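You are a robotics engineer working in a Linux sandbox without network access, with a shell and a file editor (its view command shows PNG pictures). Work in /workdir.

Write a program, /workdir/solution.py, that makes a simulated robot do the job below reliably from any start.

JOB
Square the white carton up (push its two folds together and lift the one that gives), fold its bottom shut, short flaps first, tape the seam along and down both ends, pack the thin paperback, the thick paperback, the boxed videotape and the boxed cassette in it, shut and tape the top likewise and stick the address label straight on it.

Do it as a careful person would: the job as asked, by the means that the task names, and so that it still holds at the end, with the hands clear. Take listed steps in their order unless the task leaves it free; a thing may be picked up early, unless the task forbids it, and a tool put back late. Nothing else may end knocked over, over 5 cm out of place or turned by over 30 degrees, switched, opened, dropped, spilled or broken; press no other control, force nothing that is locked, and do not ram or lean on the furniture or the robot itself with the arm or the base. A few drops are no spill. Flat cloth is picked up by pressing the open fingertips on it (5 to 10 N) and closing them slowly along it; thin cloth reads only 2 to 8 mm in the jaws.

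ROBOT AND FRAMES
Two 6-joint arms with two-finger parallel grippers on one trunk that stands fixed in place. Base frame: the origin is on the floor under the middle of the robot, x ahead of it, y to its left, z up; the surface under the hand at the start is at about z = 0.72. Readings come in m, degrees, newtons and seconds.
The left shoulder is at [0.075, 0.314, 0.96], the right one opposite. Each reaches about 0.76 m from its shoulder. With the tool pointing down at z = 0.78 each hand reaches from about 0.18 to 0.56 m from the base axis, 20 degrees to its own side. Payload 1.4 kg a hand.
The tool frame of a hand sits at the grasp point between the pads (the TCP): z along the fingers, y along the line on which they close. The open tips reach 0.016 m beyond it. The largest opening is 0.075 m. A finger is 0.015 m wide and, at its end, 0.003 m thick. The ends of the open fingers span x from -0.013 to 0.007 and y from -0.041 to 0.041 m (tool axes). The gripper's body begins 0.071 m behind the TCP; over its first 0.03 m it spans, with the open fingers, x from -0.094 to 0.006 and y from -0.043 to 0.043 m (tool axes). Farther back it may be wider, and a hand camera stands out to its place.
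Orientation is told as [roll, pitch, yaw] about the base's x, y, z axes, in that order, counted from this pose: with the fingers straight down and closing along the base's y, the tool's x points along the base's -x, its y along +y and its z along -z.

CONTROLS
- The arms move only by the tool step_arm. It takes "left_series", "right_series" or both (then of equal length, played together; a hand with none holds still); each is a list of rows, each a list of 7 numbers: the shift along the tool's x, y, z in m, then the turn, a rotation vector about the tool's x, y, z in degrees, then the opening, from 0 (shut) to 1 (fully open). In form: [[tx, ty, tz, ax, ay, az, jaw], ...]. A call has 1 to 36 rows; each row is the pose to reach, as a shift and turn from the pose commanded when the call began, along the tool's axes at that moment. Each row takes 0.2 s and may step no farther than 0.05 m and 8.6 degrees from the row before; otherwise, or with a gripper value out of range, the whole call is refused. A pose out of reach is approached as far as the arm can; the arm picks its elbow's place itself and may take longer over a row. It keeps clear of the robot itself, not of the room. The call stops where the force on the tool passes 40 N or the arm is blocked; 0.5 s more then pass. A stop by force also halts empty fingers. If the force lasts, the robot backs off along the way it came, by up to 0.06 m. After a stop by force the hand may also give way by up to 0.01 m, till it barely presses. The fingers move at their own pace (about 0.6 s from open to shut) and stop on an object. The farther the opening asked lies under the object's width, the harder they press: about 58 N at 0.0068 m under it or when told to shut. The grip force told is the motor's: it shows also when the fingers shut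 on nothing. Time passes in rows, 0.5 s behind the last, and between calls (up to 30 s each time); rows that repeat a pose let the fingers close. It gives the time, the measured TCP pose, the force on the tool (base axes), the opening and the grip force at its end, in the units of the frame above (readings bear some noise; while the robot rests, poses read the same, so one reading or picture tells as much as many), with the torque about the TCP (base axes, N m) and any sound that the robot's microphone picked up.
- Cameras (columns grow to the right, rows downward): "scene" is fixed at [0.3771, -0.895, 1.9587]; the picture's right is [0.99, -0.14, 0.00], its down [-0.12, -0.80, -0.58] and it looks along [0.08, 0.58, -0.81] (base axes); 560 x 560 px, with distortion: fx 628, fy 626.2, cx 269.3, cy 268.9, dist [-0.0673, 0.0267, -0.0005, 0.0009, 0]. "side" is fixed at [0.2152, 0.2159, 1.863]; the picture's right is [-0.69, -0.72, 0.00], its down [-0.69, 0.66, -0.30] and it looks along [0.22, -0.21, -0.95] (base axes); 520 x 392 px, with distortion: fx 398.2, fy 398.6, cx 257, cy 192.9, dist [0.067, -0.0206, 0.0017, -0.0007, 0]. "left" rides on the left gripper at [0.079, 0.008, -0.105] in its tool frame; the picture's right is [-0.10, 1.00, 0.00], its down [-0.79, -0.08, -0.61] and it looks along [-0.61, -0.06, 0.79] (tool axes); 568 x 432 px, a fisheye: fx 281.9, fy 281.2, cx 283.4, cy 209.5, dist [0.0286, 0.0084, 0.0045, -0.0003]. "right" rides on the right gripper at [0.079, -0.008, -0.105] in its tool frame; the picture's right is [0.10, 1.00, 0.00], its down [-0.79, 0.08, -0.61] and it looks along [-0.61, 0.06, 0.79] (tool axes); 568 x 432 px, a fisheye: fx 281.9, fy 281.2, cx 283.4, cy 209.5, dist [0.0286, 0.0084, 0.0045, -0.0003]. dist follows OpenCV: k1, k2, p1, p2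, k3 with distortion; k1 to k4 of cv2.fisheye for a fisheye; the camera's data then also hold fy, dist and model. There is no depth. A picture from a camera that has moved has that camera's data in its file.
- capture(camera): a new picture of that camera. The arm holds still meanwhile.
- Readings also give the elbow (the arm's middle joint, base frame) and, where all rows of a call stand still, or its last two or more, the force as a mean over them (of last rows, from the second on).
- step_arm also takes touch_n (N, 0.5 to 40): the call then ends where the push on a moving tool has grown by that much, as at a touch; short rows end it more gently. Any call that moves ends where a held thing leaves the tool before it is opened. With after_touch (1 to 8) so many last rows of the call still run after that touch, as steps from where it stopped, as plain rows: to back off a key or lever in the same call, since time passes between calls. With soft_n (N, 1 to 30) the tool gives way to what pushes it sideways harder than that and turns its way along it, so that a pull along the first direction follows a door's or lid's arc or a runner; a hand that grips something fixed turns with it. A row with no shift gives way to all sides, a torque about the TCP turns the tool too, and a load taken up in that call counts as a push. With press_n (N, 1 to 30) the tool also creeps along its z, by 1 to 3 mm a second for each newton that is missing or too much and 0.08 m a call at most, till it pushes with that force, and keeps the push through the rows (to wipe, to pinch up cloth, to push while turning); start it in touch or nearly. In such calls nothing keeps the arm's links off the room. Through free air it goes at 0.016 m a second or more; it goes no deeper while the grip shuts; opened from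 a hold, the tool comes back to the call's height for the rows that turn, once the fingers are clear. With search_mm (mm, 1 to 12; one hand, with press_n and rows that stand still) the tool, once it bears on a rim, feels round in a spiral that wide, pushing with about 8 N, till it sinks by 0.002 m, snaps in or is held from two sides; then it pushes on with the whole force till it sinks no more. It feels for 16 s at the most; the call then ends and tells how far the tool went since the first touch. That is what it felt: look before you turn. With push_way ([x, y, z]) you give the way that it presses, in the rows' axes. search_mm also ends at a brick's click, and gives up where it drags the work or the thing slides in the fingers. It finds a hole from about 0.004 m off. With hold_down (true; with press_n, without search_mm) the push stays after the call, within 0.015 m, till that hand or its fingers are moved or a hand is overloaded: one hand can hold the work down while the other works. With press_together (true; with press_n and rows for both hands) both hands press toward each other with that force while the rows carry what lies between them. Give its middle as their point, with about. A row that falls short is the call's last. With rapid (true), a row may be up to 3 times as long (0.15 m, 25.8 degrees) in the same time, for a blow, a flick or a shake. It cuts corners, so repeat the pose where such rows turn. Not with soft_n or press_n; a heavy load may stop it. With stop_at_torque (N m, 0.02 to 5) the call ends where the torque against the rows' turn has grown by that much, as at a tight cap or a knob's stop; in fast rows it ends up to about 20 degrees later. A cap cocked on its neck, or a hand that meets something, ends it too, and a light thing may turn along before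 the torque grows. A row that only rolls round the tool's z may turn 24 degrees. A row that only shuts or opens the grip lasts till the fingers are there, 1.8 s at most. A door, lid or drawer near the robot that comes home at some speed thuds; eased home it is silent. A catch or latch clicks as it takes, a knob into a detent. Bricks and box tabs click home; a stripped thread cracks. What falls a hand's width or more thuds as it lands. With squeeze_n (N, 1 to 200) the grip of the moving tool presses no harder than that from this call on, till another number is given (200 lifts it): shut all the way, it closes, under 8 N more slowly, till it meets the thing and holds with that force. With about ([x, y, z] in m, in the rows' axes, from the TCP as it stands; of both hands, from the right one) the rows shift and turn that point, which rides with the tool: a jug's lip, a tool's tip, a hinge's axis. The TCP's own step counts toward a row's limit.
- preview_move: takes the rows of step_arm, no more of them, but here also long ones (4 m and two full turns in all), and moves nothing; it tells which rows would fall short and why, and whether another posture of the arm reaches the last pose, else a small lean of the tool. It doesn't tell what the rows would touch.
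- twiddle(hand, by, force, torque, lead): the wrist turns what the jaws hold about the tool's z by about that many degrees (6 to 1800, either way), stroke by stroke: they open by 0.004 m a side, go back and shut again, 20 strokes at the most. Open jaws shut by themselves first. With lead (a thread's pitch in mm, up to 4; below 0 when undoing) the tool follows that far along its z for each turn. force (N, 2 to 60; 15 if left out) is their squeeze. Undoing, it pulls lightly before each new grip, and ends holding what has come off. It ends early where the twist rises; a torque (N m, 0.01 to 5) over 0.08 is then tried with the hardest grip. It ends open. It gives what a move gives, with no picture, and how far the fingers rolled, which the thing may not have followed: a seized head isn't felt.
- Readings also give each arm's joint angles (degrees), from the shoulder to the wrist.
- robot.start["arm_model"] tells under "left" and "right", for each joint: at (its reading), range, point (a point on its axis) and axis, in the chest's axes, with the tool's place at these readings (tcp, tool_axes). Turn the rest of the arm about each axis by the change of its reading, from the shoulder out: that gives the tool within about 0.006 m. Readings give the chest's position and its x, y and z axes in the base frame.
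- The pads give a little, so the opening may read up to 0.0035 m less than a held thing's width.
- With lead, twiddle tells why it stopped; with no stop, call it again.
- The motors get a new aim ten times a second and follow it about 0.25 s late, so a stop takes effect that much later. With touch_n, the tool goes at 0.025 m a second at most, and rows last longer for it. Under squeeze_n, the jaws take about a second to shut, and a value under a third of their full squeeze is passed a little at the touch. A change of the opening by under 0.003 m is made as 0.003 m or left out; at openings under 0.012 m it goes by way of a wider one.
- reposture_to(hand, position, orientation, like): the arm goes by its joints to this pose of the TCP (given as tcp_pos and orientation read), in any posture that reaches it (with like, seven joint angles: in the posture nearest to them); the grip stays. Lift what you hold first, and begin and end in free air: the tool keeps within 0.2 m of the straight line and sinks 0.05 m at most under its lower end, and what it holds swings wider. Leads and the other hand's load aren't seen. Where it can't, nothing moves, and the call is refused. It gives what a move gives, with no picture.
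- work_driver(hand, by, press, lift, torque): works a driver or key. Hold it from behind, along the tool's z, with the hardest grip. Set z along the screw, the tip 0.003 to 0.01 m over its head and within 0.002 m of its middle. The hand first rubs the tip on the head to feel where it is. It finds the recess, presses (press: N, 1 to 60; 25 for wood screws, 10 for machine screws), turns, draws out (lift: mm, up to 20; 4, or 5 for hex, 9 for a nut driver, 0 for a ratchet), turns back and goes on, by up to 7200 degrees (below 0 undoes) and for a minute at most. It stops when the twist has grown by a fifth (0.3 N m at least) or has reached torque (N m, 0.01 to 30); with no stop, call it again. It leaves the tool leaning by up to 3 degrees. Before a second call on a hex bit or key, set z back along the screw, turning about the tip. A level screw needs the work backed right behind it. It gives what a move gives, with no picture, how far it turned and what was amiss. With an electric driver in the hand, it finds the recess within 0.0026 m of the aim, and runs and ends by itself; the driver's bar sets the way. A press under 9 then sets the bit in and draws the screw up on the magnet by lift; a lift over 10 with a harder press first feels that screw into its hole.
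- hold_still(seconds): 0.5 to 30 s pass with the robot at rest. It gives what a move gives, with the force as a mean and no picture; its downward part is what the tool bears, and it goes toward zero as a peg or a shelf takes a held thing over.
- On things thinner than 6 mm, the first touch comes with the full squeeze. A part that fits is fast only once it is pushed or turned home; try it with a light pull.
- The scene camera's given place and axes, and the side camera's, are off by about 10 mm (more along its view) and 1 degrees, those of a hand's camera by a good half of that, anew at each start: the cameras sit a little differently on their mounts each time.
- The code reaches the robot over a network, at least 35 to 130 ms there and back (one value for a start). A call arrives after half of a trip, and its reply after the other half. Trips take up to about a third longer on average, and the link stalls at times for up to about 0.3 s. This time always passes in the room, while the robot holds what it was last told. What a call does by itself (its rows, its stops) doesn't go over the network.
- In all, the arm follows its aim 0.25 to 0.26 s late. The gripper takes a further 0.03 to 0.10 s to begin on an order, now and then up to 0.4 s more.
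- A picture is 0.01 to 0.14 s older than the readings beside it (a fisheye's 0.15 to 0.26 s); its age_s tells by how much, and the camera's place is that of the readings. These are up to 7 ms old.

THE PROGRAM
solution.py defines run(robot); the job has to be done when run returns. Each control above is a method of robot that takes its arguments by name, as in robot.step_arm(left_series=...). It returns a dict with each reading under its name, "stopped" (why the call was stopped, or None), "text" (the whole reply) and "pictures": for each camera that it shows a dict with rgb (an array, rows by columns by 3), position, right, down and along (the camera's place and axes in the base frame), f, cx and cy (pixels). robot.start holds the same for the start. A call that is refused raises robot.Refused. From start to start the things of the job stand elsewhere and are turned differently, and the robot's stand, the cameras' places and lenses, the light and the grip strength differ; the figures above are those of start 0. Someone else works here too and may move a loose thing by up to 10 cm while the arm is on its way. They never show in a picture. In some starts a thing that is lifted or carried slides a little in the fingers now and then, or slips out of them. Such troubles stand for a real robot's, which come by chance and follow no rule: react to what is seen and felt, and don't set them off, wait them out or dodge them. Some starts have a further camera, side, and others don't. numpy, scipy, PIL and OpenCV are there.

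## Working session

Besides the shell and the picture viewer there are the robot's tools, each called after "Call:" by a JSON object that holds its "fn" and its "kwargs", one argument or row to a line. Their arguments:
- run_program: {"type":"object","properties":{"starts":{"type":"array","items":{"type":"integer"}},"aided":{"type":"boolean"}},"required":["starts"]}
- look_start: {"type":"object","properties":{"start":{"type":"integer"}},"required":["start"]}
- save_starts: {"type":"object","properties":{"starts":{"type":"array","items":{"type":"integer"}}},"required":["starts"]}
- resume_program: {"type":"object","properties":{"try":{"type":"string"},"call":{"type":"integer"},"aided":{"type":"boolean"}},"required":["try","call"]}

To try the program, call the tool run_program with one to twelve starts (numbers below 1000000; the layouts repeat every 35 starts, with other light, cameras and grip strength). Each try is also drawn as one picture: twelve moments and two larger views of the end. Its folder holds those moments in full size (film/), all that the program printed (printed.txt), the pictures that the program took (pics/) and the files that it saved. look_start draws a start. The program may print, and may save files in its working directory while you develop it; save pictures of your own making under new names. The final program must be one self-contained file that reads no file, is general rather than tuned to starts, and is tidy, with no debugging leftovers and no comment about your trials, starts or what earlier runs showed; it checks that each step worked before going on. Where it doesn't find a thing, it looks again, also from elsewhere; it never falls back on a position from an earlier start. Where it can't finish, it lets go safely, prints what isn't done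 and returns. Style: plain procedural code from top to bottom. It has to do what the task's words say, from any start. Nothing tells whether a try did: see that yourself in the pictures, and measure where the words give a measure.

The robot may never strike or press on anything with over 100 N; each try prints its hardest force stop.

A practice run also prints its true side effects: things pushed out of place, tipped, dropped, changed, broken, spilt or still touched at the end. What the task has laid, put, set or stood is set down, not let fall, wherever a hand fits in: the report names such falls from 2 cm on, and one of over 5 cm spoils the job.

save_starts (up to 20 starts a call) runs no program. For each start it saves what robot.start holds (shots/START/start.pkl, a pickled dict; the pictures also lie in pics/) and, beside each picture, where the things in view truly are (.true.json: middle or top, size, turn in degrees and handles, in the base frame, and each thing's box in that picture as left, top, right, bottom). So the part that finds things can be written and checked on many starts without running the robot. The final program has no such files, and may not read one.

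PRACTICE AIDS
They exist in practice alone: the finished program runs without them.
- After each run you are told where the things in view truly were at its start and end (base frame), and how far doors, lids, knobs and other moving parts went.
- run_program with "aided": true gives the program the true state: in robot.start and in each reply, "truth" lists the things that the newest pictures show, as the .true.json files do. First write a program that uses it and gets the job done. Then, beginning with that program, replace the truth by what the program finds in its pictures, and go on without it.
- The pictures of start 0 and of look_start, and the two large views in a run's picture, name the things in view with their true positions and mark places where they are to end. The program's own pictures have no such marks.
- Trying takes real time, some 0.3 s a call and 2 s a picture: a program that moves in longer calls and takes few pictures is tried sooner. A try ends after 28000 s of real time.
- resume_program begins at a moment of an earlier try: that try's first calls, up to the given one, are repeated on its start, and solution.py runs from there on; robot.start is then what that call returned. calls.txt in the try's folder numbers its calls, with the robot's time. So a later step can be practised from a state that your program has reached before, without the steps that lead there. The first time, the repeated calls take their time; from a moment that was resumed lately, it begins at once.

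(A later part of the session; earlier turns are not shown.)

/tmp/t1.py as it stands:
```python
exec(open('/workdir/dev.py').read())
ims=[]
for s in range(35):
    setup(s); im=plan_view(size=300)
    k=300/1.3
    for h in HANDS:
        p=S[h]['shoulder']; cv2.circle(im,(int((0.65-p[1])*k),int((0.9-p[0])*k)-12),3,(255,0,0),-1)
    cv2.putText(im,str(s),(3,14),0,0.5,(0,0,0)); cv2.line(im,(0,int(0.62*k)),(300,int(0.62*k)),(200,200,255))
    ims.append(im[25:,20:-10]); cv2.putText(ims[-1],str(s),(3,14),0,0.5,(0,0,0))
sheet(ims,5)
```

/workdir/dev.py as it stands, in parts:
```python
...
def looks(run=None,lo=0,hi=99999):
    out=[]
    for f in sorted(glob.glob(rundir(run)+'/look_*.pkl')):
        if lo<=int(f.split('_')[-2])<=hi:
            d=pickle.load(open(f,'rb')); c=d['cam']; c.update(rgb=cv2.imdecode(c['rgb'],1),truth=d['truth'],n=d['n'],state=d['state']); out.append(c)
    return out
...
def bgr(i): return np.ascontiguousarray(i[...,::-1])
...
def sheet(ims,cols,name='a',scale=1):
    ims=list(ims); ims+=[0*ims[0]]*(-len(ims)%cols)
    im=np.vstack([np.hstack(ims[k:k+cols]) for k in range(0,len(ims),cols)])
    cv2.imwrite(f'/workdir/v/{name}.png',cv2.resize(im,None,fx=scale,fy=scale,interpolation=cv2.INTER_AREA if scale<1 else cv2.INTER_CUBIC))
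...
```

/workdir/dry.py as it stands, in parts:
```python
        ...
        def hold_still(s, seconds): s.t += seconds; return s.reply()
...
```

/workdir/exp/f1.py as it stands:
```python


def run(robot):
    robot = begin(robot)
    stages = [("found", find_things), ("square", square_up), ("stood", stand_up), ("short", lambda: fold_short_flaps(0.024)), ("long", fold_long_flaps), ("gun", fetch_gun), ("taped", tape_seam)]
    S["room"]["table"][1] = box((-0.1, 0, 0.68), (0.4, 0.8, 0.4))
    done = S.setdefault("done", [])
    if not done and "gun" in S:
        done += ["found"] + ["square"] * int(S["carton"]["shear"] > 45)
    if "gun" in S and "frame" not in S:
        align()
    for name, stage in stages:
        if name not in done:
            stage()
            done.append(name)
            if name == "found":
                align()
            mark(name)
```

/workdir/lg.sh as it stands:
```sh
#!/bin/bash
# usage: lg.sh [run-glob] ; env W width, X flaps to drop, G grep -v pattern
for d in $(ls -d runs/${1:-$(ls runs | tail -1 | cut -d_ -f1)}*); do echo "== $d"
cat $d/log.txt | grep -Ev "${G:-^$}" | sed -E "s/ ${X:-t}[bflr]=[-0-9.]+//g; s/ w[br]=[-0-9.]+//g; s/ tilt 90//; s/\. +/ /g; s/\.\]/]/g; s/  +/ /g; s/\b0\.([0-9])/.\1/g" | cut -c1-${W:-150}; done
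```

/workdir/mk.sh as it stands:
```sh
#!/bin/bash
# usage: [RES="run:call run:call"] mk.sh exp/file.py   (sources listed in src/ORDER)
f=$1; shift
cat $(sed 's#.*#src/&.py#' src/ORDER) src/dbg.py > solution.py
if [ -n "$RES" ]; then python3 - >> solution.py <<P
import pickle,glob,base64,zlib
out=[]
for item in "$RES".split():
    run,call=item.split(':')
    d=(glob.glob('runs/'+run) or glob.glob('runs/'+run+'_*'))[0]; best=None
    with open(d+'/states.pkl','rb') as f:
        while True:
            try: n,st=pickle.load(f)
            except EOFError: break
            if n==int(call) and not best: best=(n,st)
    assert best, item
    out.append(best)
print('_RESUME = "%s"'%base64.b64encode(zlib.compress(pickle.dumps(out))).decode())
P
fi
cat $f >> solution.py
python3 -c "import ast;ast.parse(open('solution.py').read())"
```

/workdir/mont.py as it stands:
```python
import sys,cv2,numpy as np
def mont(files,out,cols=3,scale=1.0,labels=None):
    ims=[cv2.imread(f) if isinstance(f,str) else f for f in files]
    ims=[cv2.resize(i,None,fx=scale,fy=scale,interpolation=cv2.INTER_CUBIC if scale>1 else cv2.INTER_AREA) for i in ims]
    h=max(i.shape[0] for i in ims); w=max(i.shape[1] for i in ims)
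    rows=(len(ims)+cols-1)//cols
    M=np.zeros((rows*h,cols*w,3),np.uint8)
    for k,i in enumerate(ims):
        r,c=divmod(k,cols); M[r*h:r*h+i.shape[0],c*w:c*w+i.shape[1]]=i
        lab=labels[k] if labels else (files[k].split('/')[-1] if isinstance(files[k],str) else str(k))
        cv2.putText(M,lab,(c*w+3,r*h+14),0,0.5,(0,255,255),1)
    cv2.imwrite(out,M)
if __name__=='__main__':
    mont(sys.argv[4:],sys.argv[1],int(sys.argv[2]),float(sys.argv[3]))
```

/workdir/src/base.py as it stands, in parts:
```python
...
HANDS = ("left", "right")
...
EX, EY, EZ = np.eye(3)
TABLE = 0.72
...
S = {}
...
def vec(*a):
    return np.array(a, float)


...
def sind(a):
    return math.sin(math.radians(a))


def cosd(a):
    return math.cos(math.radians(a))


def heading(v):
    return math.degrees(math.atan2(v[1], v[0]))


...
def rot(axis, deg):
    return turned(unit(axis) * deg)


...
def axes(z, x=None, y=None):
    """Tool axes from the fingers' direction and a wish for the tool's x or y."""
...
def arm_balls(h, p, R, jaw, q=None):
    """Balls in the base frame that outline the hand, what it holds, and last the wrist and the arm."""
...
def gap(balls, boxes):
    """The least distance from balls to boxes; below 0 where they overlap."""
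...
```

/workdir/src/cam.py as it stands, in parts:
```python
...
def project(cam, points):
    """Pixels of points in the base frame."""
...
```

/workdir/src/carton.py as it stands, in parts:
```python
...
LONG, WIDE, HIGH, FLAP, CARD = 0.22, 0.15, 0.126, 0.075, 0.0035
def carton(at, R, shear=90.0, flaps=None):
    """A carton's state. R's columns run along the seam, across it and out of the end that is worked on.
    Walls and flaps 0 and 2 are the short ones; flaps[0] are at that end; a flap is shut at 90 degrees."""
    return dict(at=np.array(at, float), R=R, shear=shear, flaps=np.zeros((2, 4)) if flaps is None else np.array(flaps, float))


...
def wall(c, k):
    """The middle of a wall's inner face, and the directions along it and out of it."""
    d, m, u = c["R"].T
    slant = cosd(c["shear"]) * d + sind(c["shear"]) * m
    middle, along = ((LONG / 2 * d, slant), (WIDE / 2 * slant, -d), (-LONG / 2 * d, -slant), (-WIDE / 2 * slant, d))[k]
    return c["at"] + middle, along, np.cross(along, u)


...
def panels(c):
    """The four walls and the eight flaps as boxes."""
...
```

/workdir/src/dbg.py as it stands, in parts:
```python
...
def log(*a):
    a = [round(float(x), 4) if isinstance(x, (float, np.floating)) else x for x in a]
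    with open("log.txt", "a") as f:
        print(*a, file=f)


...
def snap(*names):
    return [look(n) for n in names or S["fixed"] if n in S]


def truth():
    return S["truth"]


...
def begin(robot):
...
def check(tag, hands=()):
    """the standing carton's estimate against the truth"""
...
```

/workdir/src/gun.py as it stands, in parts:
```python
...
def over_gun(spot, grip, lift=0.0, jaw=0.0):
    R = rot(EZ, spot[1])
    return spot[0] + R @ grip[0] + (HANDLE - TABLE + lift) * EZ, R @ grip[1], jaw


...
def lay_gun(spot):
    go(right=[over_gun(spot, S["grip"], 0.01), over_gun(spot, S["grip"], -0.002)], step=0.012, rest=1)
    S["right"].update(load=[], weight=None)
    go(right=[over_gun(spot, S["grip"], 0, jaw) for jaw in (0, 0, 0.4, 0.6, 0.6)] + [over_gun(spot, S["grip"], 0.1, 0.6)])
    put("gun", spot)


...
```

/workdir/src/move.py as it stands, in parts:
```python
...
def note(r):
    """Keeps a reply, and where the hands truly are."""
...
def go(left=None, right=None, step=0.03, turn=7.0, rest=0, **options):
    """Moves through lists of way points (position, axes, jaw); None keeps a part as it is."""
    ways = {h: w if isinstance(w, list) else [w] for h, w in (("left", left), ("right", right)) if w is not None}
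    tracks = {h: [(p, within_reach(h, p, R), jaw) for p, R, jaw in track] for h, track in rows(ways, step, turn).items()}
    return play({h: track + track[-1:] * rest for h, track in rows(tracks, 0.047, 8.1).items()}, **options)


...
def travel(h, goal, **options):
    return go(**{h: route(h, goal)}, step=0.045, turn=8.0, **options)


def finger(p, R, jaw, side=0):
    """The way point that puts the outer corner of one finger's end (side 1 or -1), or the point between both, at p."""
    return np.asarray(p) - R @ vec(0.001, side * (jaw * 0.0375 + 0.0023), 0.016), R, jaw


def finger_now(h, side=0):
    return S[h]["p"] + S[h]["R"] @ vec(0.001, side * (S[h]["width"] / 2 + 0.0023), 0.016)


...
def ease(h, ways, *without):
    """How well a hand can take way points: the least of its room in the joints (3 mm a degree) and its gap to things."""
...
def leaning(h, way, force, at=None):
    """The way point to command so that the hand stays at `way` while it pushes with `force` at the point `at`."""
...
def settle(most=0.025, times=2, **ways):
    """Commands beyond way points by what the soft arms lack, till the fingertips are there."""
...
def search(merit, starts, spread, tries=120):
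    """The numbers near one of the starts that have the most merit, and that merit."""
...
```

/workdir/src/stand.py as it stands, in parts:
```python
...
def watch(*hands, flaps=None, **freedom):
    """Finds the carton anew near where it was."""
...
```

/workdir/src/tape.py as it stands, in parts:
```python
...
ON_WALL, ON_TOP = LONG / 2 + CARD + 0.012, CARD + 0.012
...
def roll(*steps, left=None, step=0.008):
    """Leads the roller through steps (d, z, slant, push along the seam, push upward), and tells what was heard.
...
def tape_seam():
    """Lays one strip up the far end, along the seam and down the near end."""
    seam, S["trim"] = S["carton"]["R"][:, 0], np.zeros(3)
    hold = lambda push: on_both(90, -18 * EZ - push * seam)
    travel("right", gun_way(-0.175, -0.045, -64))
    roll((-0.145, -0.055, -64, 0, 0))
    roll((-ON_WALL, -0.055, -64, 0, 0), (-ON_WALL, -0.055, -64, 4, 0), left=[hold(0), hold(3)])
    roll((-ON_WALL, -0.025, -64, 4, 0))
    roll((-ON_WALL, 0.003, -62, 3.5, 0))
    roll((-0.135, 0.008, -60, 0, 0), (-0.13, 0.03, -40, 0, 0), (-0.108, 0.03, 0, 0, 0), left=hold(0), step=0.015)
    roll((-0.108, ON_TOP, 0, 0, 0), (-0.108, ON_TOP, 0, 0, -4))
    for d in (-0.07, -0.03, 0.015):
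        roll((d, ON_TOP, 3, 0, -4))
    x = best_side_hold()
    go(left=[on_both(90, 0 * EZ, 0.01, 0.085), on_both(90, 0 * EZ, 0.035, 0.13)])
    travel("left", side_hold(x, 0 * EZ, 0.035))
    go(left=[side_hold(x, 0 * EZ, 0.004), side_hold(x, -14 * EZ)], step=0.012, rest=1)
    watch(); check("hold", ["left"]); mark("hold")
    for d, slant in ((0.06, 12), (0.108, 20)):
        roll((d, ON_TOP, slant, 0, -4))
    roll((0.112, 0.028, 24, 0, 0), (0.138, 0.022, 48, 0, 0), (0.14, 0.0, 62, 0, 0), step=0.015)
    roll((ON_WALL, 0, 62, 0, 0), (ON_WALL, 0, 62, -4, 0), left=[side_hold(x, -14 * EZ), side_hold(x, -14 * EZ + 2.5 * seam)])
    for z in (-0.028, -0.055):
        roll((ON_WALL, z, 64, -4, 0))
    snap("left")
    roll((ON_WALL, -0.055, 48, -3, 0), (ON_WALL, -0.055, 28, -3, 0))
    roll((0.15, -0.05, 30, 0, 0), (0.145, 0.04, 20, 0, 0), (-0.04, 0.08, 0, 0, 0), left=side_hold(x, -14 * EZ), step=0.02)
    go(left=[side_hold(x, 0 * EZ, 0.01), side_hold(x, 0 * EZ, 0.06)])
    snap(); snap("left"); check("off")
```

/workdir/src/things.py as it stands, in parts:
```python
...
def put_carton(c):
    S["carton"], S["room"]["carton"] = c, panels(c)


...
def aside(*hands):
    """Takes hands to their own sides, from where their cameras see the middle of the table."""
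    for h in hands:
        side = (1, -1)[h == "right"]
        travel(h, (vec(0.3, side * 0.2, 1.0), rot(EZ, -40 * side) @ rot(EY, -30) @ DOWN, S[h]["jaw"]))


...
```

```bash
cd /workdir && cat > src/turn.py <<'E'


# ---------------------------------------------------------------- turning the carton over

def lay_down():
    """Takes the carton by its end walls between both hands, and lays it on its side with the open end toward the robot."""
    c = S["carton"]

    def posed(s, lift=0.008, goal=(0.455, -0.02, 90)):
        R = rot(EZ, (goal[2] - heading(c["R"][:, 0])) * min(1, 1.6 * s)) @ rot(c["R"][:, 0], 90 * s) @ c["R"]
        at = c["at"] + (vec(*goal) - c["at"]) * s
        at[2] = TABLE + lift - R[2] @ vec(0, -WIDE / 2 - CARD, -HIGH / 2 - FLAP)
        return carton(at, R, 90, c["flaps"])

    def grip(h, x, now, clear=0.0, force=0.0):
        side = (1, -1)[h == "right"]
        d, m, u = now["R"].T
        R = axes(-side * sind(x[0]) * d - cosd(x[0]) * (cosd(x[1]) * u + sind(x[1]) * m), x=d)
        return leaning(h, finger(now["at"] + side * (LONG / 2 + CARD + 0.003 + clear) * d - 0.005 * u, R, 0.8), -side * force * d)

    def merit(h, x, wish):
        ways = [grip(h, x, posed(0), 0.04)] + [grip(h, x, posed(s)) for s in (0, 0.25, 0.5, 0.75, 1)] + [grip(h, x, posed(1), 0.03)]
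        own = gap(arm_balls(h, *grip(h, x, c, 0.02)), panels(c))
        return min(ease(h, ways, "carton"), 2 * own, 0.03) - 1e-4 * np.abs(x - wish).sum()
    best = {h: search(lambda x: merit(h, x, wish), [wish], (6, 8), 30) for h, wish in (("left", (55, 65)), ("right", (33, 82)))}
    log("   lay down", best)

    def both(*steps):
        return {h: [grip(h, best[h][0], *step) for step in steps] for h in HANDS}
    for h, ways in both((c, 0.04)).items():
        travel(h, ways[0])
    go(**both((c, 0.008)), step=0.015, rest=1)
    settle(**{h: ways[0] for h, ways in both((c, 0.008)).items()})
    check("near", HANDS)
    go(**both((c,), (c, 0, 3), (c, 0, 7)), step=0.006, rest=2)
    snap(); check("squeezed", HANDS)
    go(**both(*[(posed(s), 0, 7) for s in np.linspace(0, 0.5, 5)]), step=0.015, turn=5)
    S["carton"] = posed(0.5); snap(); check("half", HANDS)
    go(**both(*[(posed(s), 0, 7) for s in np.linspace(0.625, 1, 4)], (posed(1, -0.004), 0, 7)), step=0.015, turn=5, rest=1)
    end = posed(1, 0)
    S["carton"] = end; snap(); check("down", HANDS)
    go(**both((end,), (end, 0.03)), step=0.012)
    put_carton(carton(end["at"], end["R"] * vec(-1, 1, -1), 90, c["flaps"][::-1]))
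    aside(*HANDS)
    watch(*HANDS, shift=0.03, turn=10)
    check("lying")
E
python3 - <<'E'
s=open('/workdir/src/tape.py').read()
s=s.replace('''    for d, slant in ((0.06, 12), (0.108, 20)):''','''    for d, slant in ((0.06, 12), (0.11, 20)):''')
s=s.replace('''(0.138, 0.022, 48, 0, 0), (0.14, 0.0, 62, 0, 0), step=0.015)
    roll((ON_WALL, 0, 62, 0, 0), (ON_WALL, 0, 62, -4, 0), left''','''(0.138, 0.022, 48, 0, 0), (0.14, -0.014, 64, 0, 0), step=0.015)
    roll((ON_WALL, -0.014, 64, 0, 0), (ON_WALL, -0.014, 64, -4, 0), left''')
s=s.replace("for z in (-0.028, -0.055):","for z in (-0.035, -0.055):")
s=s.replace('''    snap(); snap("left"); check("off")
''','''    snap("left")
    aside("left")
    travel("right", over_gun(S["parking"], S["grip"], 0.07))
    lay_gun(S["parking"])
    aside("right")
    watch(*HANDS); check("off")
''')
open('/workdir/src/tape.py','w').write(s)
s=open('/workdir/exp/f1.py').read()
s=s.replace('("taped", tape_seam)]','("taped", tape_seam),\n              ("laid", lay_down), ("turned", stand_up)]')
open('/workdir/exp/f1.py','w').write(s)
E
echo turn >> src/ORDER; cat src/ORDER | tr '\n' ' '; RES="067_start9:188" ./mk.sh exp/f1.py && V=1 python3 dry.py
```

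```text
base move cam calib see carton things square stand fold gun tape turn    side hold [  0.083  143.3759  60.3595 -51.1159] 0.03284592406538072
#### mark hold call 201 t 338.3
#### mark taped call 215 t 381.9
   lay down {'left': (array([50.6269, 63.6967]), np.float64(0.029432359210494828)), 'right': (array([30.7713, 91.2587]), np.float64(0.025043787176745075))}
#### mark laid call 224 t 415.6
   stand [ 0.03 40.   28.  ] 0.025 [ 0.455  -0.025   0.7865] 132.0 0.0344237062433152
   width 0.003
#### mark turned call 230 t 432.0
   lay_gun:1350<tape_seam:1461 r room 6 board -2
dry 0: calls 42 pictures 22 sim 432s cpu 3s done ['found', 'square', 'stood', 'short', 'long', 'gun', 'taped', 'laid', 'turned']
```

Call:
{"fn": "resume_program", "kwargs": {
  "try": "067_start9",
  "call": 188,
  "aided": true
}}

```text
start 9: the program ran to its end; ended at 444 s after 82 calls; force stops 0; side effects: none; picture: runs/068_start9/film.png
truly, at the start (base frame, m): white carton middle [0.495, 0.045, 0.722], turned -90.0 degrees; thin paperback middle [0.639, 0.417, 0.782], turned -132.0 degrees; white carton inside top [0.437, 0.045, 0.798], turned -90.0 degrees; thick paperback middle [0.601, 0.375, 0.783], turned -132.0 degrees; boxed videotape middle [0.561, 0.331, 0.78], turned -132.0 degrees; boxed cassette middle [0.525, 0.292, 0.763], turned -132.0 degrees; address label middle [0.445, -0.448, 0.803], turned -90.0 degrees; white carton back bottom flap middle [0.393, -0.105, 0.731], turned to 0.0 degrees (shut 90.0, open 0.0); white carton front bottom flap middle [0.393, 0.045, 0.722], turned to 0.0 degrees (shut 90.0, open 0.0); white carton left bottom flap middle [0.397, 0.08, 0.728], turned to 0.0 degrees (shut 90.0, open 0.0); white carton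 back wall middle [0.494, -0.105, 0.731], turned to 178.0 degrees (shut 90.0, open 0.0); white carton left wall middle [0.495, 0.08, 0.728], turned to 2.0 degrees (shut 90.0, open 0.0); white carton back top flap middle [0.596, -0.105, 0.731], turned to 0.0 degrees (shut 90.0, open 0.0); white carton front top flap middle [0.596, 0.045, 0.722], turned to 0.0 degrees (shut 90.0, open 0.0); white carton left top flap middle [0.592, 0.08, 0.728], turned to 0.0 degrees (shut 90.0, open 0.0); blue tape gun middle [0.508, -0.306, 0.757], turned 2.0 degrees
truly, at the end (base frame, m): white carton middle [0.327, 0.008, 0.859], turned -97.0 degrees; thin paperback middle [0.639, 0.417, 0.782], turned -132.0 degrees; white carton inside top [0.403, -0.001, 0.916], turned -97.0 degrees; thick paperback middle [0.601, 0.375, 0.783], turned -132.0 degrees; boxed videotape middle [0.561, 0.331, 0.78], turned -132.0 degrees; boxed cassette middle [0.525, 0.292, 0.763], turned -132.0 degrees; address label middle [0.445, -0.448, 0.803], turned -90.0 degrees; white carton right bottom flap middle [0.394, -0.074, 0.918], turned to 89.9 degrees (shut 90.0, open 0.0); white carton left bottom flap middle [0.412, 0.072, 0.918], turned to 89.9 degrees (shut 90.0, open 0.0); white carton right wall middle [0.39, -0.112, 0.859], turned to 89.8 degrees (shut 90.0, open 0.0); white carton left wall middle [0.416, 0.11, 0.859], turned to 89.8 degrees (shut 90.0, open 0.0); white carton front bottom flap middle [0.364, 0.004, 0.922], turned to 90.2 degrees (shut 90.0, open 0.0); white carton back bottom flap middle [0.441, -0.006, 0.922], turned to 90.2 degrees (shut 90.0, open 0.0); blue tape gun middle [0.36, -0.312, 0.757], turned 48.0 degrees; white carton right top flap middle [0.389,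 -0.112, 0.762], turned to -0.0 degrees (shut 90.0, open 0.0); white carton left top flap middle [0.416, 0.11, 0.762], turned to -0.3 degrees (shut 90.0, open 0.0)
truly, parts that move: white carton back bottom flap turns from 90 (shut) to 0 (open) degrees: 0 at the start, -2.8 to 90.3 on the way, 90.2 at the end; white carton front bottom flap turns from 90 (shut) to 0 (open) degrees: 0 at the start, -1.4 to 90.3 on the way, 90.2 at the end; white carton left bottom flap turns from 90 (shut) to 0 (open) degrees: 0 at the start, 0 to 105.5 on the way, 89.9 at the end; white carton back wall turns from 90 (shut) to 0 (open) degrees: 178 at the start, 90.1 to 178 on the way, 90.2 at the end; white carton left wall turns from 90 (shut) to 0 (open) degrees: 2 at the start, 2 to 89.9 on the way, 89.8 at the end; white carton back top flap turns from 90 (shut) to 0 (open) degrees: 0 at the start, -5.2 to 9.3 on the way, -1.5 at the end; white carton front top flap turns from 90 (shut) to 0 (open) degrees: 0 at the start, 0 to 1.7 on the way, 0.7 at the end; white carton left top flap turns from 90 (shut) to 0 (open) degrees: 0 at the start, -0.4 to 0 on the way, -0.3 at the end
```

```bash
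cd /workdir && G='^ *G |find' W=200 ./lg.sh | tail -n +20
```

```text
 l tip [ 84 -65 9] err [-12 15 38] rerr [ 7 8 -3] F [ 6 0 19] w .0
#### mark hold call 212 t 340.8
 ~~ call 213 ['heard: rip, rip']
 R 214 [60 16 12 0 -4] is [67 -1 14] [68 -3 17] beta 11 trim [-4 3 -5] carton [ 1 -1 2] -45.0
 ~~ call 215 ['heard: rip']
 R 216 [110 16 20 0 -4] is [107 1 15] [109 1 17] beta 20 trim [-2 2 -5] carton [ 2 -1 2] -45.0
 R 218 [140 -14 64 0 0] is [140 0 -16] [140 -1 -11] beta 65 trim [-2 2 -3] carton [ 2 -1 2] -45.0
 ~~ call 219 ['heard: rip']
 R 220 [126 -14 64 -4 0] is [126 1 -17] [128 1 -15] beta 64 trim [-2 1 -1] carton [1 5 2] -45.0
 ~~ call 221 ['heard: rip']
 R 222 [126 -35 64 -4 0] is [126 -1 -32] [128 -2 -28] beta 65 trim [-2 2 -4] carton [1 5 2] -45.0
 ~~ call 223 ['heard: rip']
 R 224 [126 -55 64 -4 0] is [126 -2 -54] [127 1 -50] beta 65 trim [-2 3 -5] carton [0 4 2] -44.0
 ~~ call 226 ['heard: snap']
 R 227 [126 -55 28 -3 0] is [128 -8 -48] [132 -7 -46] beta 28 trim [-2 9 -9] carton [-2 4 2] -44.0
 R 229 [-40 80 0 0 0] is [-44 9 75] [-38 10 80] beta 0 trim [ 1 2 -6] carton [-2 4 2] -44.0
 [off] t=387.5 n=240 at [442 -44 857] az 136.2 sh 90 fl [90 93 90 92] seen .84 | err [-1 -0 -3] -.5 | b90 f90 l90 l90 r90
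#### mark taped call 240 t 387.5
 lay down {'left': (array([50.8117, 62.0744]), np.float64(.029288608592069172)), 'right': (array([30.7713, 88.8272]), np.float64(.02505769783432725))}
 [near] t=403.4 n=244 at [442 -44 857] az 136.2 sh 90 fl [90 93 90 92] seen .84 | err [-1 -0 -3] -.5 | b90 f90 l90 l90 r90
 l tip [124 -1 -68] err [-1 -3 2] rerr [0 1 0] F [ 3 -1 3] w .0601
 r tip [-123 0 -68] err [ 4 2 -4] rerr [-0 0 0] F [ 0 0 -3] w .0597
 [squeezed] t=405.6 n=247 at [442 -44 857] az 136.2 sh 90 fl [90 93 90 92] seen .84 | err [ 2 4 -3] -2.5 | b90 f90 l90 l90 r90
 l tip [118 -3 -66] err [ 14 -14 -2] rerr [-4 -2 4] F [12 -1 4] w .0601
 r tip [-119 -2 -69] err [-19 -9 -0] rerr [ 0 0 -7] F [-10 -0 -3] w .0597
 [half] t=409.2 n=250 at [448 -32 881] az 99.2 sh 90 fl [90 93 90 92] seen .00 | err [ 6 -7 115] -3.5 | b90 f90 l90 l90 r90
 l tip [120 -4 -64] err [ 20 -15 -3] rerr [-0 -0 7] F [ 9 3 -3] w .0601
 r tip [-116 -1 -64] err [-16 -12 5] rerr [-3 1 -5] F [-10 -4 1] w .0597
 [down] t=412.9 n=253 at [455 -20 799] az 90.0 sh 90 fl [90 93 90 92] seen .00 | err [ -3 16 131] 2.2 | l90 l90 r90
 l tip [119 -6 -67] err [ 19 -11 -1] rerr [-1 -1 6] F [ 7 2 -7] w .0601
 r tip [-118 -5 -72] err [-16 -12 -2] rerr [-1 1 -6] F [-8 2 -5] w .0597
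 [lying] t=424.8 n=260 at [421 -9 798] az -92.0 sh 98 fl [-1 4 -4 -1] seen .38 | err [-23 15 -97] .2 | b90 f90 l90 l90 r90
#### mark laid call 260 t 424.8
 stand [ .0153 30.2208 27.9113] .0215 [ .455 -.025 .7865] 132.0 .0277
 width .0
 [stood] t=443.7 n=270 at [444 7 787] az 125.8 sh 88 fl [-3 7 -1 -2] seen .28 | err [-69 -13 -72] 42.0 | b90 f90 l90 l90 r90
#### mark turned call 270 t 443.7
```

```bash
cd /workdir && rm -f v/a.png; cat > /tmp/a.py <<'E'
exec(open('dev.py').read())
L=looks('068_start9',225,260)
ims=[]
for l in L:
    if l['n'] in (225,231,237,239,246,247,249,250,252,253,257,260):
        p=project(l,np.array([[0.44,-0.04,0.86]]))[0].astype(int); r=85 if l['name']=='side' else 120 if l['name']=='scene' else 200
        if l['name'] in HANDS: p=(284,216)
        im=bgr(cv2.getRectSubPix(l['rgb'],(2*r,2*r),(float(p[0]),float(p[1]))))
        im=cv2.resize(im,(340,340),interpolation=cv2.INTER_CUBIC); cv2.putText(im,str(l['n']),(5,20),0,0.7,(0,255,255),2)
        ims.append(im); print(l['n'],l['truth']['white carton'])
sheet(ims,4)
E
python3 /tmp/a.py | cut -c1-260 | sed -n '5,10p'
```

```text
246 {'name': 'white carton', 'centre': [0.39, -0.103, 0.859], 'size': [0.22, 0.126, 0.004], 'yaw': -42.0, 'tilt': 90, 'foot_top_z': [0.796, 0.923], 'fresh': True}
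247 {'name': 'white carton', 'centre': [0.39, -0.103, 0.859], 'size': [0.22, 0.126, 0.004], 'yaw': -42.0, 'tilt': 90, 'foot_top_z': [0.796, 0.923], 'fresh': True}
249 {'name': 'white carton', 'centre': [0.308, -0.065, 0.859], 'size': [0.22, 0.126, 0.004], 'yaw': -78.0, 'tilt': 90, 'foot_top_z': [0.796, 0.922], 'fresh': True}
250 {'name': 'white carton', 'centre': [0.308, -0.065, 0.859], 'size': [0.22, 0.126, 0.004], 'yaw': -78.0, 'tilt': 90, 'foot_top_z': [0.796, 0.922], 'fresh': True}
252 {'name': 'white carton', 'centre': [0.322, -0.021, 0.859], 'size': [0.22, 0.126, 0.004], 'yaw': -93.0, 'tilt': 90, 'foot_top_z': [0.796, 0.922], 'fresh': True}
253 {'name': 'white carton', 'centre': [0.322, -0.021, 0.859], 'size': [0.22, 0.126, 0.004], 'yaw': -93.0, 'tilt': 90, 'foot_top_z': [0.796, 0.922], 'fresh': True}
```

View /workdir/v/a.png

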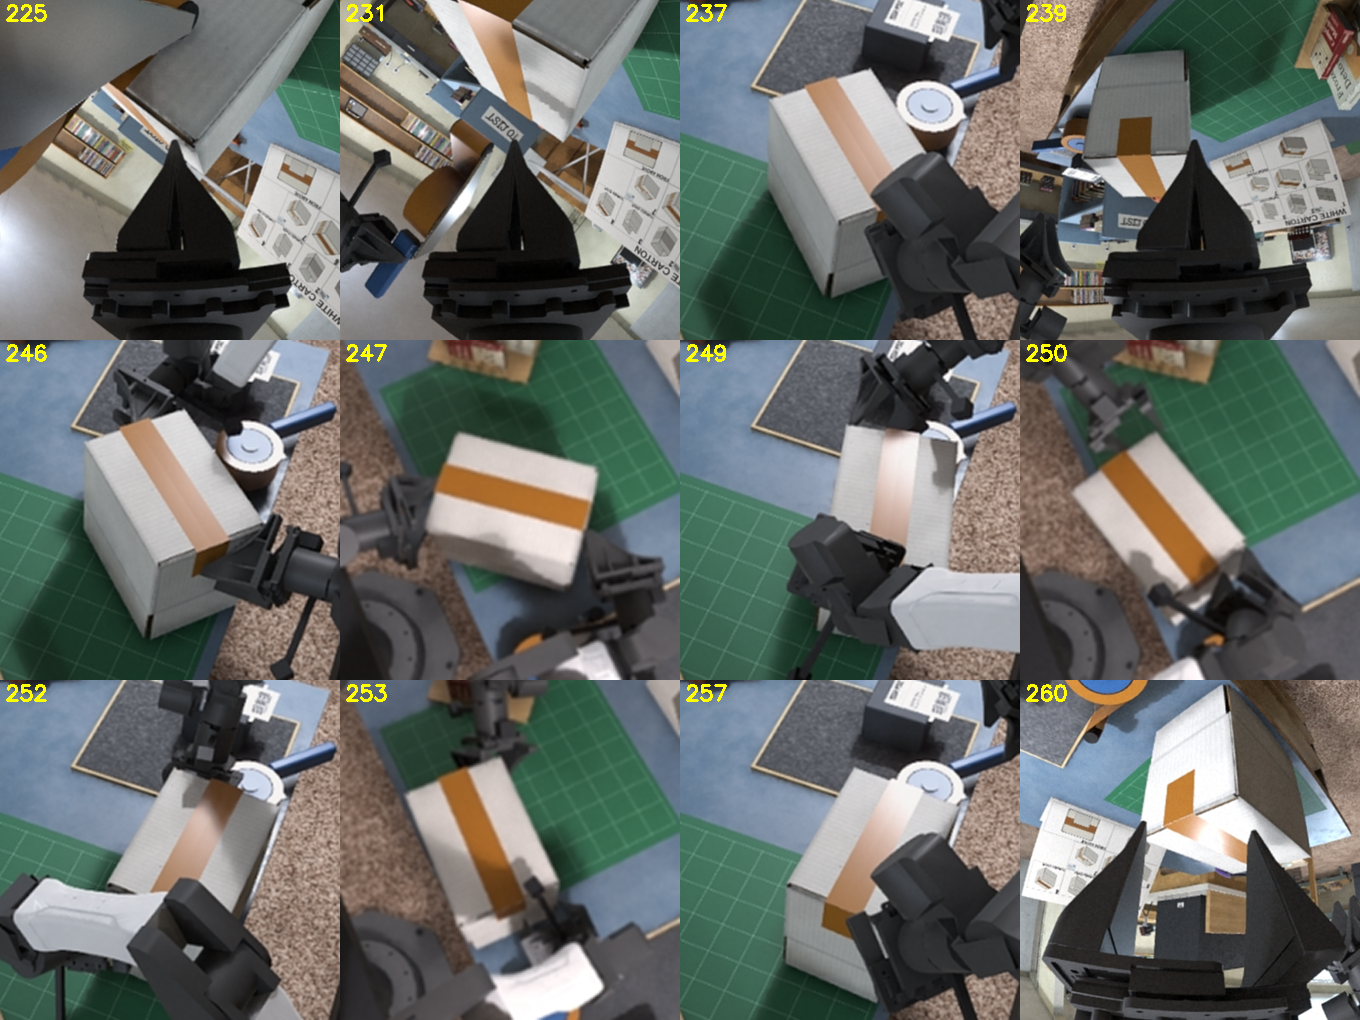

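```bash
cd /workdir && python3 - <<'E'
s=open('/workdir/src/turn.py').read()
s=s.replace('''    go(**both(*[(posed(s), 0, 7) for s in np.linspace(0, 0.5, 5)]), step=0.015, turn=5)
''','''    for s in np.linspace(0, 0.5, 9):
        go(**both((posed(s), 0, 7)), step=0.015, turn=5)
        S["carton"] = posed(s); snap(); t = truth()["white carton"]
        log(s, t["centre"], t["yaw"], t["tilt"], t["foot_top_z"], "want", wall(posed(s), 1)[0], [np.round(1000 * (finger_now(h, k) - posed(s)["at"]) @ posed(s)["R"]) for h in HANDS for k in (-1, 1)])
    return
''')
open('/tmp/turn_x.py','w').write(s)
E
cat /tmp/turn_x.py > exp/t1.py; cat >> exp/t1.py <<'E'

def run(robot):
    begin(robot)
    lay_down()
E
RES="068_start9:240" ./mk.sh exp/t1.py && python3 dry.py | tail -2
```

```text
dry 0: calls 13 pictures 20 sim 411s cpu 1s done ['found', 'square', 'stood', 'short', 'long', 'gun', 'taped']
```

Call:
{"fn": "resume_program", "kwargs": {
  "try": "068_start9",
  "call": 240,
  "aided": true
}}

```text
start 9: the program ran to its end; ended at 416 s after 34 calls; force stops 0; side effects: post carton right is still touched; post carton left is still touched; picture: runs/069_start9/film.png
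truly, at the start (base frame, m): white carton middle [0.495, 0.045, 0.722], turned -90.0 degrees; thin paperback middle [0.639, 0.417, 0.782], turned -132.0 degrees; white carton inside top [0.437, 0.045, 0.798], turned -90.0 degrees; thick paperback middle [0.601, 0.375, 0.783], turned -132.0 degrees; boxed videotape middle [0.561, 0.331, 0.78], turned -132.0 degrees; boxed cassette middle [0.525, 0.292, 0.763], turned -132.0 degrees; address label middle [0.445, -0.448, 0.803], turned -90.0 degrees; white carton back bottom flap middle [0.393, -0.105, 0.731], turned to 0.0 degrees (shut 90.0, open 0.0); white carton front bottom flap middle [0.393, 0.045, 0.722], turned to 0.0 degrees (shut 90.0, open 0.0); white carton left bottom flap middle [0.397, 0.08, 0.728], turned to 0.0 degrees (shut 90.0, open 0.0); white carton back wall middle [0.494, -0.105, 0.731], turned to 178.0 degrees (shut 90.0, open 0.0); white carton left wall middle [0.495, 0.08, 0.728], turned to 2.0 degrees (shut 90.0, open 0.0); white carton back top flap middle [0.596, -0.105, 0.731], turned to 0.0 degrees (shut 90.0, open 0.0); white carton front top flap middle [0.596, 0.045, 0.722], turned to 0.0 degrees (shut 90.0, open 0.0); white carton left top flap middle [0.592, 0.08, 0.728], turned to 0.0 degrees (shut 90.0, open 0.0); blue tape gun middle [0.508, -0.306, 0.757], turned 2.0 degrees
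truly, at the end (base frame, m): white carton middle [0.32, -0.062, 0.859], turned -78.0 degrees; thin paperback middle [0.639, 0.417, 0.782], turned -132.0 degrees; white carton inside top [0.395, -0.046, 0.916], turned -78.0 degrees; thick paperback middle [0.601, 0.375, 0.783], turned -132.0 degrees; boxed videotape middle [0.561, 0.331, 0.78], turned -132.0 degrees; boxed cassette middle [0.525, 0.292, 0.763], turned -132.0 degrees; address label middle [0.445, -0.448, 0.803], turned -90.0 degrees; white carton right wall middle [0.419, -0.155, 0.859], turned to 89.8 degrees (shut 90.0, open 0.0); white carton left wall middle [0.371, 0.063, 0.859], turned to 89.8 degrees (shut 90.0, open 0.0); white carton right bottom flap middle [0.411, -0.118, 0.918], turned to 89.9 degrees (shut 90.0, open 0.0); white carton left bottom flap middle [0.379, 0.026, 0.918], turned to 89.9 degrees (shut 90.0, open 0.0); white carton back bottom flap middle [0.433, -0.038, 0.922], turned to 90.2 degrees (shut 90.0, open 0.0); white carton back wall middle [0.47, -0.03, 0.859], turned to 90.2 degrees (shut 90.0, open 0.0); white carton right top flap middle [0.419, -0.155, 0.762], turned to -0.0 degrees (shut 90.0, open 0.0); white carton left top flap middle [0.371, 0.064, 0.762], turned to -0.3 degrees (shut 90.0, open 0.0); white carton front bottom flap middle [0.358, -0.054, 0.922], turned to 90.2 degrees (shut 90.0, open 0.0)
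truly, parts that move: white carton back bottom flap turns from 90 (shut) to 0 (open) degrees: 0 at the start, 0 to 90.3 on the way, 90.2 at the end; white carton front bottom flap turns from 90 (shut) to 0 (open) degrees: 0 at the start, 0 to 90.3 on the way, 90.2 at the end; white carton left bottom flap turns from 90 (shut) to 0 (open) degrees: 0 at the start, 0 to 90 on the way, 89.9 at the end; white carton back wall turns from 90 (shut) to 0 (open) degrees: 178 at the start, 90.1 to 178 on the way, 90.2 at the end; white carton left wall turns from 90 (shut) to 0 (open) degrees: 2 at the start, 2 to 89.9 on the way, 89.8 at the end; white carton back top flap turns from 90 (shut) to 0 (open) degrees: 0 at the start, -5.2 to 1.2 on the way, -1.1 at the end; white carton front top flap turns from 90 (shut) to 0 (open) degrees: 0 at the start, 0 to 1.7 on the way, 1.7 at the end; white carton left top flap turns from 90 (shut) to 0 (open) degrees: 0 at the start, -0.4 to 0 on the way, -0.3 at the end
```

```bash
cd /workdir && G='^ *G |find' W=250 ./lg.sh | sed 's/array//g'
```

```text
== runs/069_start9
 lay down {'left': (([50.8117, 62.0744]), np.float64(.029288608592069172)), 'right': (([30.7713, 88.8272]), np.float64(.02505769783432725))}
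 [near] t=403.1 n=244 at [442 -44 857] az 136.2 sh 90 fl [90 93 90 92] seen .84 | err [-1 -0 -3] -.5 | b90 f90 l90 l90 r90
 l tip [124 -1 -70] err [-1 -4 0] rerr [0 0 0] F [ 2 -2 2] w .0601
 r tip [-123 1 -69] err [ 4 2 -5] rerr [-0 0 0] F [ 1 0 -3] w .0597
 [squeezed] t=405.3 n=247 at [442 -44 857] az 136.2 sh 90 fl [90 93 90 92] seen .84 | err [ 1 2 -3] -1.5 | b90 f90 l90 l90 r90
 l tip [118 -3 -67] err [ 14 -13 -3] rerr [-4 -3 4] F [11 -0 5] w .0601
 r tip [-119 -3 -68] err [-19 -11 1] rerr [ 0 0 -7] F [-11 -2 -3] w .0597
.0 [.388, -.102, .864] -43.0 90 [.801, .927] want [ .3897 -.0982 .8658] [([119., 10., -35]), ([119., -19., 22]), ([-118., -2., -40]), ([-119., -4., 24])]
.0625 [.379, -.098, .86] -48.0 90 [.796, .924] want [ .3866 -.092 .8802] [([122., 6., -32]), ([122., -22., 26]), ([-115., -2., -36]), ([-115., -3., 28])]
.125 [.367, -.098, .86] -53.0 90 [.796, .923] want [ .3844 -.0852 .8932] [([122., 6., -35]), ([122., -22., 23]), ([-115., -1., -38]), ([-115., -2., 26])]
.1875 [.358, -.096, .86] -57.0 90 [.796, .924] want [ .3833 -.0778 .9045] [([122., 6., -34]), ([122., -22., 24]), ([-116., -3., -34]), ([-116., -3., 30])]
.25 [.346, -.092, .86] -62.0 90 [.796, .925] want [ .3834 -.07 .9141] [([122., 8., -33]), ([123., -21., 25]), ([-115., -2., -35]), ([-114., -1., 29])]
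.3125 [.335, -.087, .859] -66.0 90 [.796, .923] want [ .3848 -.0622 .922 ] [([122., 10., -37]), ([123., -20., 20]), ([-117., -2., -36]), ([-116., -2., 28])]
.375 [.33, -.085, .859] -68.0 90 [.796, .922] want [ .3873 -.0544 .928 ] [([120., 11., -33]), ([120., -18., 24]), ([-118., -2., -36]), ([-116., -0., 29])]
.4375 [.319, -.075, .859] -73.0 90 [.796, .922] want [ .391 -.047 .932] [([120., 12., -35]), ([121., -17., 23]), ([-117., -2., -34]), ([-114., 0., 30])]
.5 [.32, -.062, .859] -78.0 90 [.796, .922] want [ .3958 -.04 .9341] [([120., 12., -33]), ([120., -17., 25]), ([-117., -2., -33]), ([-115., 0., 31])]
```

```bash
cd /workdir && cat > exp/t1.py <<'E'

def run(robot):
    begin(robot)
    c = S["carton"]
    def grip(h, x, lift, clear=0.0, force=0.0, jaw=0.8):
        side = (1, -1)[h == "right"]
        d, m, u = S["carton"]["R"].T
        R = axes(-side * sind(x[0]) * d - cosd(x[0]) * (cosd(x[1]) * u + sind(x[1]) * m), x=d)
        return leaning(h, finger(S["carton"]["at"] + side * (LONG / 2 + CARD + 0.003 + clear) * d + (lift - 0.005) * u, R, jaw), -side * force * d)
    X = dict(left=(51, 62), right=(31, 88))
    both = lambda *steps: {h: [grip(h, X[h], *step) for step in steps] for h in HANDS}
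    def z(tag):
        snap("side"); t = truth()["white carton"]
        log(tag, S["last"]["time"], t["centre"], t["yaw"], t["tilt"], [np.round(1000 * (finger_now(h) - S["carton"]["at"]) @ S["carton"]["R"]) for h in HANDS], [np.round(S[h]["force"] @ S["carton"]["R"]) for h in HANDS])
    for h, ways in both((0, 0.04)).items():
        travel(h, ways[0])
    for force, jaw, xl in ((7, 0.8, (51, 62)), (7, 0.8, (51, 62)), (15, 0.8, (51, 62)), (7, 0.0, (51, 62)), (7, 0.8, (70, 40))):
        X["left"] = xl
        log("--", force, jaw, xl)
        go(**both((0, 0.012, 0, jaw)), step=0.015, rest=3)
        go(**both((0, 0, 0, jaw), (0, 0, force, jaw)), step=0.006, rest=2); z("sq")
        go(**both((0.018, 0, force, jaw)), step=0.02); z("up")
        for _ in range(2):
            note(S["robot"].hold_still(seconds=1)); z("  ")
        go(**both((0, 0, force, jaw), (0, 0, 0, jaw), (0, 0.012, 0, jaw)), step=0.012)
        watch()
E
RES="068_start9:240" ./mk.sh exp/t1.py && python3 dry.py | tail -2
```

```text
    r room 4 gun 13
dry 0: calls 32 pictures 30 sim 440s cpu 1s done ['found', 'square', 'stood', 'short', 'long', 'gun', 'taped']
```

Call:
{"fn": "resume_program", "kwargs": {
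  "try": "068_start9",
  "call": 240,
  "aided": true
}}

```text
start 9: the program ran to its end; ended at 451 s after 62 calls; force stops 0; side effects: none; picture: runs/070_start9/film.png
truly, at the start (base frame, m): white carton middle [0.495, 0.045, 0.722], turned -90.0 degrees; thin paperback middle [0.639, 0.417, 0.782], turned -132.0 degrees; white carton inside top [0.437, 0.045, 0.798], turned -90.0 degrees; thick paperback middle [0.601, 0.375, 0.783], turned -132.0 degrees; boxed videotape middle [0.561, 0.331, 0.78], turned -132.0 degrees; boxed cassette middle [0.525, 0.292, 0.763], turned -132.0 degrees; address label middle [0.445, -0.448, 0.803], turned -90.0 degrees; white carton back bottom flap middle [0.393, -0.105, 0.731], turned to 0.0 degrees (shut 90.0, open 0.0); white carton front bottom flap middle [0.393, 0.045, 0.722], turned to 0.0 degrees (shut 90.0, open 0.0); white carton left bottom flap middle [0.397, 0.08, 0.728], turned to 0.0 degrees (shut 90.0, open 0.0); white carton back wall middle [0.494, -0.105, 0.731], turned to 178.0 degrees (shut 90.0, open 0.0); white carton left wall middle [0.495, 0.08, 0.728], turned to 2.0 degrees (shut 90.0, open 0.0); white carton back top flap middle [0.596, -0.105, 0.731], turned to 0.0 degrees (shut 90.0, open 0.0); white carton front top flap middle [0.596, 0.045, 0.722], turned to 0.0 degrees (shut 90.0, open 0.0); white carton left top flap middle [0.592, 0.08, 0.728], turned to 0.0 degrees (shut 90.0, open 0.0); blue tape gun middle [0.508, -0.306, 0.757], turned 2.0 degrees
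truly, at the end (base frame, m): white carton middle [0.402, -0.085, 0.859], turned -40.0 degrees; thin paperback middle [0.639, 0.417, 0.782], turned -132.0 degrees; white carton inside top [0.451, -0.026, 0.916], turned -40.0 degrees; thick paperback middle [0.601, 0.375, 0.783], turned -132.0 degrees; boxed videotape middle [0.561, 0.331, 0.78], turned -132.0 degrees; boxed cassette middle [0.525, 0.292, 0.763], turned -132.0 degrees; address label middle [0.445, -0.448, 0.803], turned -90.0 degrees; white carton right wall middle [0.537, -0.098, 0.859], turned to 89.8 degrees (shut 90.0, open 0.0); white carton left wall middle [0.365, 0.046, 0.859], turned to 89.8 degrees (shut 90.0, open 0.0); white carton right bottom flap middle [0.508, -0.073, 0.918], turned to 89.8 degrees (shut 90.0, open 0.0); white carton left top flap middle [0.365, 0.046, 0.762], turned to -0.3 degrees (shut 90.0, open 0.0); white carton left bottom flap middle [0.395, 0.021, 0.918], turned to 89.8 degrees (shut 90.0, open 0.0); white carton right top flap middle [0.537, -0.098, 0.762], turned to -0.0 degrees (shut 90.0, open 0.0); white carton front bottom flap middle [0.426, -0.056, 0.922], turned to 90.1 degrees (shut 90.0, open 0.0); white carton back bottom flap middle [0.476, 0.003, 0.922], turned to 90.0 degrees (shut 90.0, open 0.0); white carton back wall middle [0.5, 0.033, 0.859], turned to 90.2 degrees (shut 90.0, open 0.0)
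truly, parts that move: white carton back bottom flap turns from 90 (shut) to 0 (open) degrees: 0 at the start, 0 to 90.3 on the way, 90 at the end; white carton front bottom flap turns from 90 (shut) to 0 (open) degrees: 0 at the start, 0 to 90.2 on the way, 90.1 at the end; white carton left bottom flap turns from 90 (shut) to 0 (open) degrees: 0 at the start, 0 to 90 on the way, 89.8 at the end; white carton back wall turns from 90 (shut) to 0 (open) degrees: 178 at the start, 90.2 to 178 on the way, 90.2 at the end; white carton left wall turns from 90 (shut) to 0 (open) degrees: 2 at the start, 2 to 89.9 on the way, 89.8 at the end; white carton back top flap turns from 90 (shut) to 0 (open) degrees: 0 at the start, -1.1 to 0 on the way, -1.1 at the end; white carton front top flap turns from 90 (shut) to 0 (open) degrees: 0 at the start, 0 to 1.7 on the way, 1.7 at the end; white carton left top flap turns from 90 (shut) to 0 (open) degrees: 0 at the start, -0.3 to 0 on the way, -0.3 at the end
```

```bash
cd /workdir && G='^ *G |find' W=250 ./lg.sh | sed 's/array//g'
```

```text
== runs/070_start9
-- 7 .8 (51, 62)
sq 404.0 [.388, -.103, .86] -43.0 90 [([119., -3., -2]), ([-119., -2., -8])] [([9., 0., 5]), ([-12., -3., -6])]
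up 404.9 [.386, -.103, .872] -44.0 90 [([120., -4., 10]), ([-118., -2., 9])] [([ 4., 1., -5]), ([-12., -2., -4])]
 406.6 [.386, -.102, .871] -44.0 90 [([121., -4., 9]), ([-116., -2., 8])] [([ 6., 1., -5]), ([-11., -2., -5])]
 408.2 [.385, -.102, .871] -44.0 90 [([121., -5., 10]), ([-116., -2., 8])] [([ 6., 1., -6]), ([-9., -2., -4])]
-- 7 .8 (51, 62)
sq 413.9 [.394, -.101, .859] -41.0 90 [([115., -0., -2]), ([-120., -3., -7])] [([12., -1., 2]), ([-12., -3., -4])]
up 414.8 [.392, -.1, .873] -42.0 90 [([118., -3., 11]), ([-119., -5., 9])] [([ 7., -0., -5]), ([-10., -3., -4])]
 416.5 [.392, -.099, .872] -42.0 90 [([118., -2., 10]), ([-117., -4., 9])] [([ 6., 0., -4]), ([-11., -3., -5])]
 418.1 [.392, -.099, .872] -42.0 90 [([119., -2., 10]), ([-117., -5., 10])] [([ 7., 1., -5]), ([-11., -2., -3])]
-- 15 .8 (51, 62)
sq 424.4 [.391, -.092, .864] -43.0 90 [([124., -9., -2]), ([-113., 8., -21])] [([21., -0., 4]), ([-20., -1., 0])]
up 425.4 [.387, -.086, .862] -46.0 90 [([128., -11., 10]), ([-107., 12., -4])] [([17., 0., -5]), ([-22., -1., -3])]
 427.0 [.386, -.085, .862] -46.0 90 [([128., -11., 10]), ([-106., 13., -5])] [([18., -0., -4]), ([-22., -1., -3])]
 428.7 [.386, -.085, .862] -46.0 90 [([129., -11., 10]), ([-106., 13., -5])] [([17., -1., -5]), ([-19., -2., -2])]
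-- 7 .0 (51, 62)
sq 434.8 [.396, -.089, .859] -43.0 90 [([119., -3., -4]), ([-117., -1., -8])] [([ 9., 1., -1]), ([-11., -1., -1])]
up 435.7 [.399, -.088, .868] -41.0 90 [([119., -3., 12]), ([-118., -3., 7])] [([ 7., 0., -3]), ([-11., -2., -4])]
 437.3 [.398, -.087, .867] -42.0 90 [([120., -3., 12]), ([-116., -3., 7])] [([ 7., 0., -5]), ([-11., -2., -4])]
 439.0 [.398, -.087, .867] -42.0 90 [([121., -3., 11]), ([-116., -3., 7])] [([ 7., -0., -5]), ([-11., -2., -5])]
-- 7 .8 (70, 40)
sq 445.3 [.401, -.086, .859] -40.0 90 [([116., -2., -2]), ([-118., -2., -8])] [([12., -1., 0]), ([-12., -2., -3])]
up 446.2 [.398, -.085, .872] -41.0 90 [([117., -2., 11]), ([-116., -2., 10])] [([ 8., -1., -5]), ([-11., -3., -3])]
 447.8 [.397, -.085, .871] -41.0 90 [([119., -3., 9]), ([-116., -1., 10])] [([ 7., -0., -6]), ([-10., -3., -3])]
 449.4 [.397, -.085, .871] -41.0 90 [([118., -3., 10]), ([-115., -2., 10])] [([ 7., -0., -7]), ([-8., -3., -4])]
```

```bash
cd /workdir && cat > exp/t1.py <<'E'

def run(robot):
    begin(robot)
    def posed(lift, tip=0, yaw=0):
        c = S["carton"]
        return carton(c["at"] + lift * EZ, rot(EZ, yaw) @ rot(c["R"][:, 0], tip) @ c["R"])
    def grip(h, x, now, clear=0.0, force=0.0, jaw=0.8):
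        side = (1, -1)[h == "right"]
        d, m, u = now["R"].T
        R = axes(-side * sind(x[0]) * d - cosd(x[0]) * (cosd(x[1]) * u + sind(x[1]) * m), x=d)
        return leaning(h, finger(now["at"] + side * (LONG / 2 + CARD + 0.003 + clear) * d - 0.005 * u, R, jaw), -side * force * d)
    X = dict(left=(51, 62), right=(31, 88))
    both = lambda *steps: {h: [grip(h, X[h], *step) for step in steps] for h in HANDS}
    def z(tag):
        snap("side"); t = truth()["white carton"]
        log(tag, S["last"]["time"], t["centre"], t["yaw"], t["tilt"], [np.round(1000 * (finger_now(h) - S["carton"]["at"]) @ S["carton"]["R"]) for h in HANDS], [np.round(S[h]["force"] @ S["carton"]["R"]) for h in HANDS])
    for h, ways in both((posed(0), 0.04)).items():
        travel(h, ways[0])
    for seq in ([(0.015,), (0.025,), (0.035,), (0.045,)], [(0.015,), (0.015, 0, -4), (0.015, 0, -8), (0.015, 0, 0)], [(0.018,), (0.018, 2), (0.018, 4), (0.02, 7), (0.025, 10), (0.03, 15), (0.018, 0)]):
        log("--")
        go(**both((posed(0), 0.012)), step=0.015, rest=3)
        go(**both((posed(0),), (posed(0), 0, 7)), step=0.006, rest=2); z("sq")
        for a in seq:
            go(**both((posed(*a), 0, 7)), step=0.01, turn=3); z(a)
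        go(**both((posed(0), 0, 7), (posed(0),), (posed(0), 0.012)), step=0.012)
        watch()
E
RES="068_start9:240" ./mk.sh exp/t1.py && python3 dry.py | tail -2
```

```text
dry 0: calls 26 pictures 24 sim 428s cpu 1s done ['found', 'square', 'stood', 'short', 'long', 'gun', 'taped']
```

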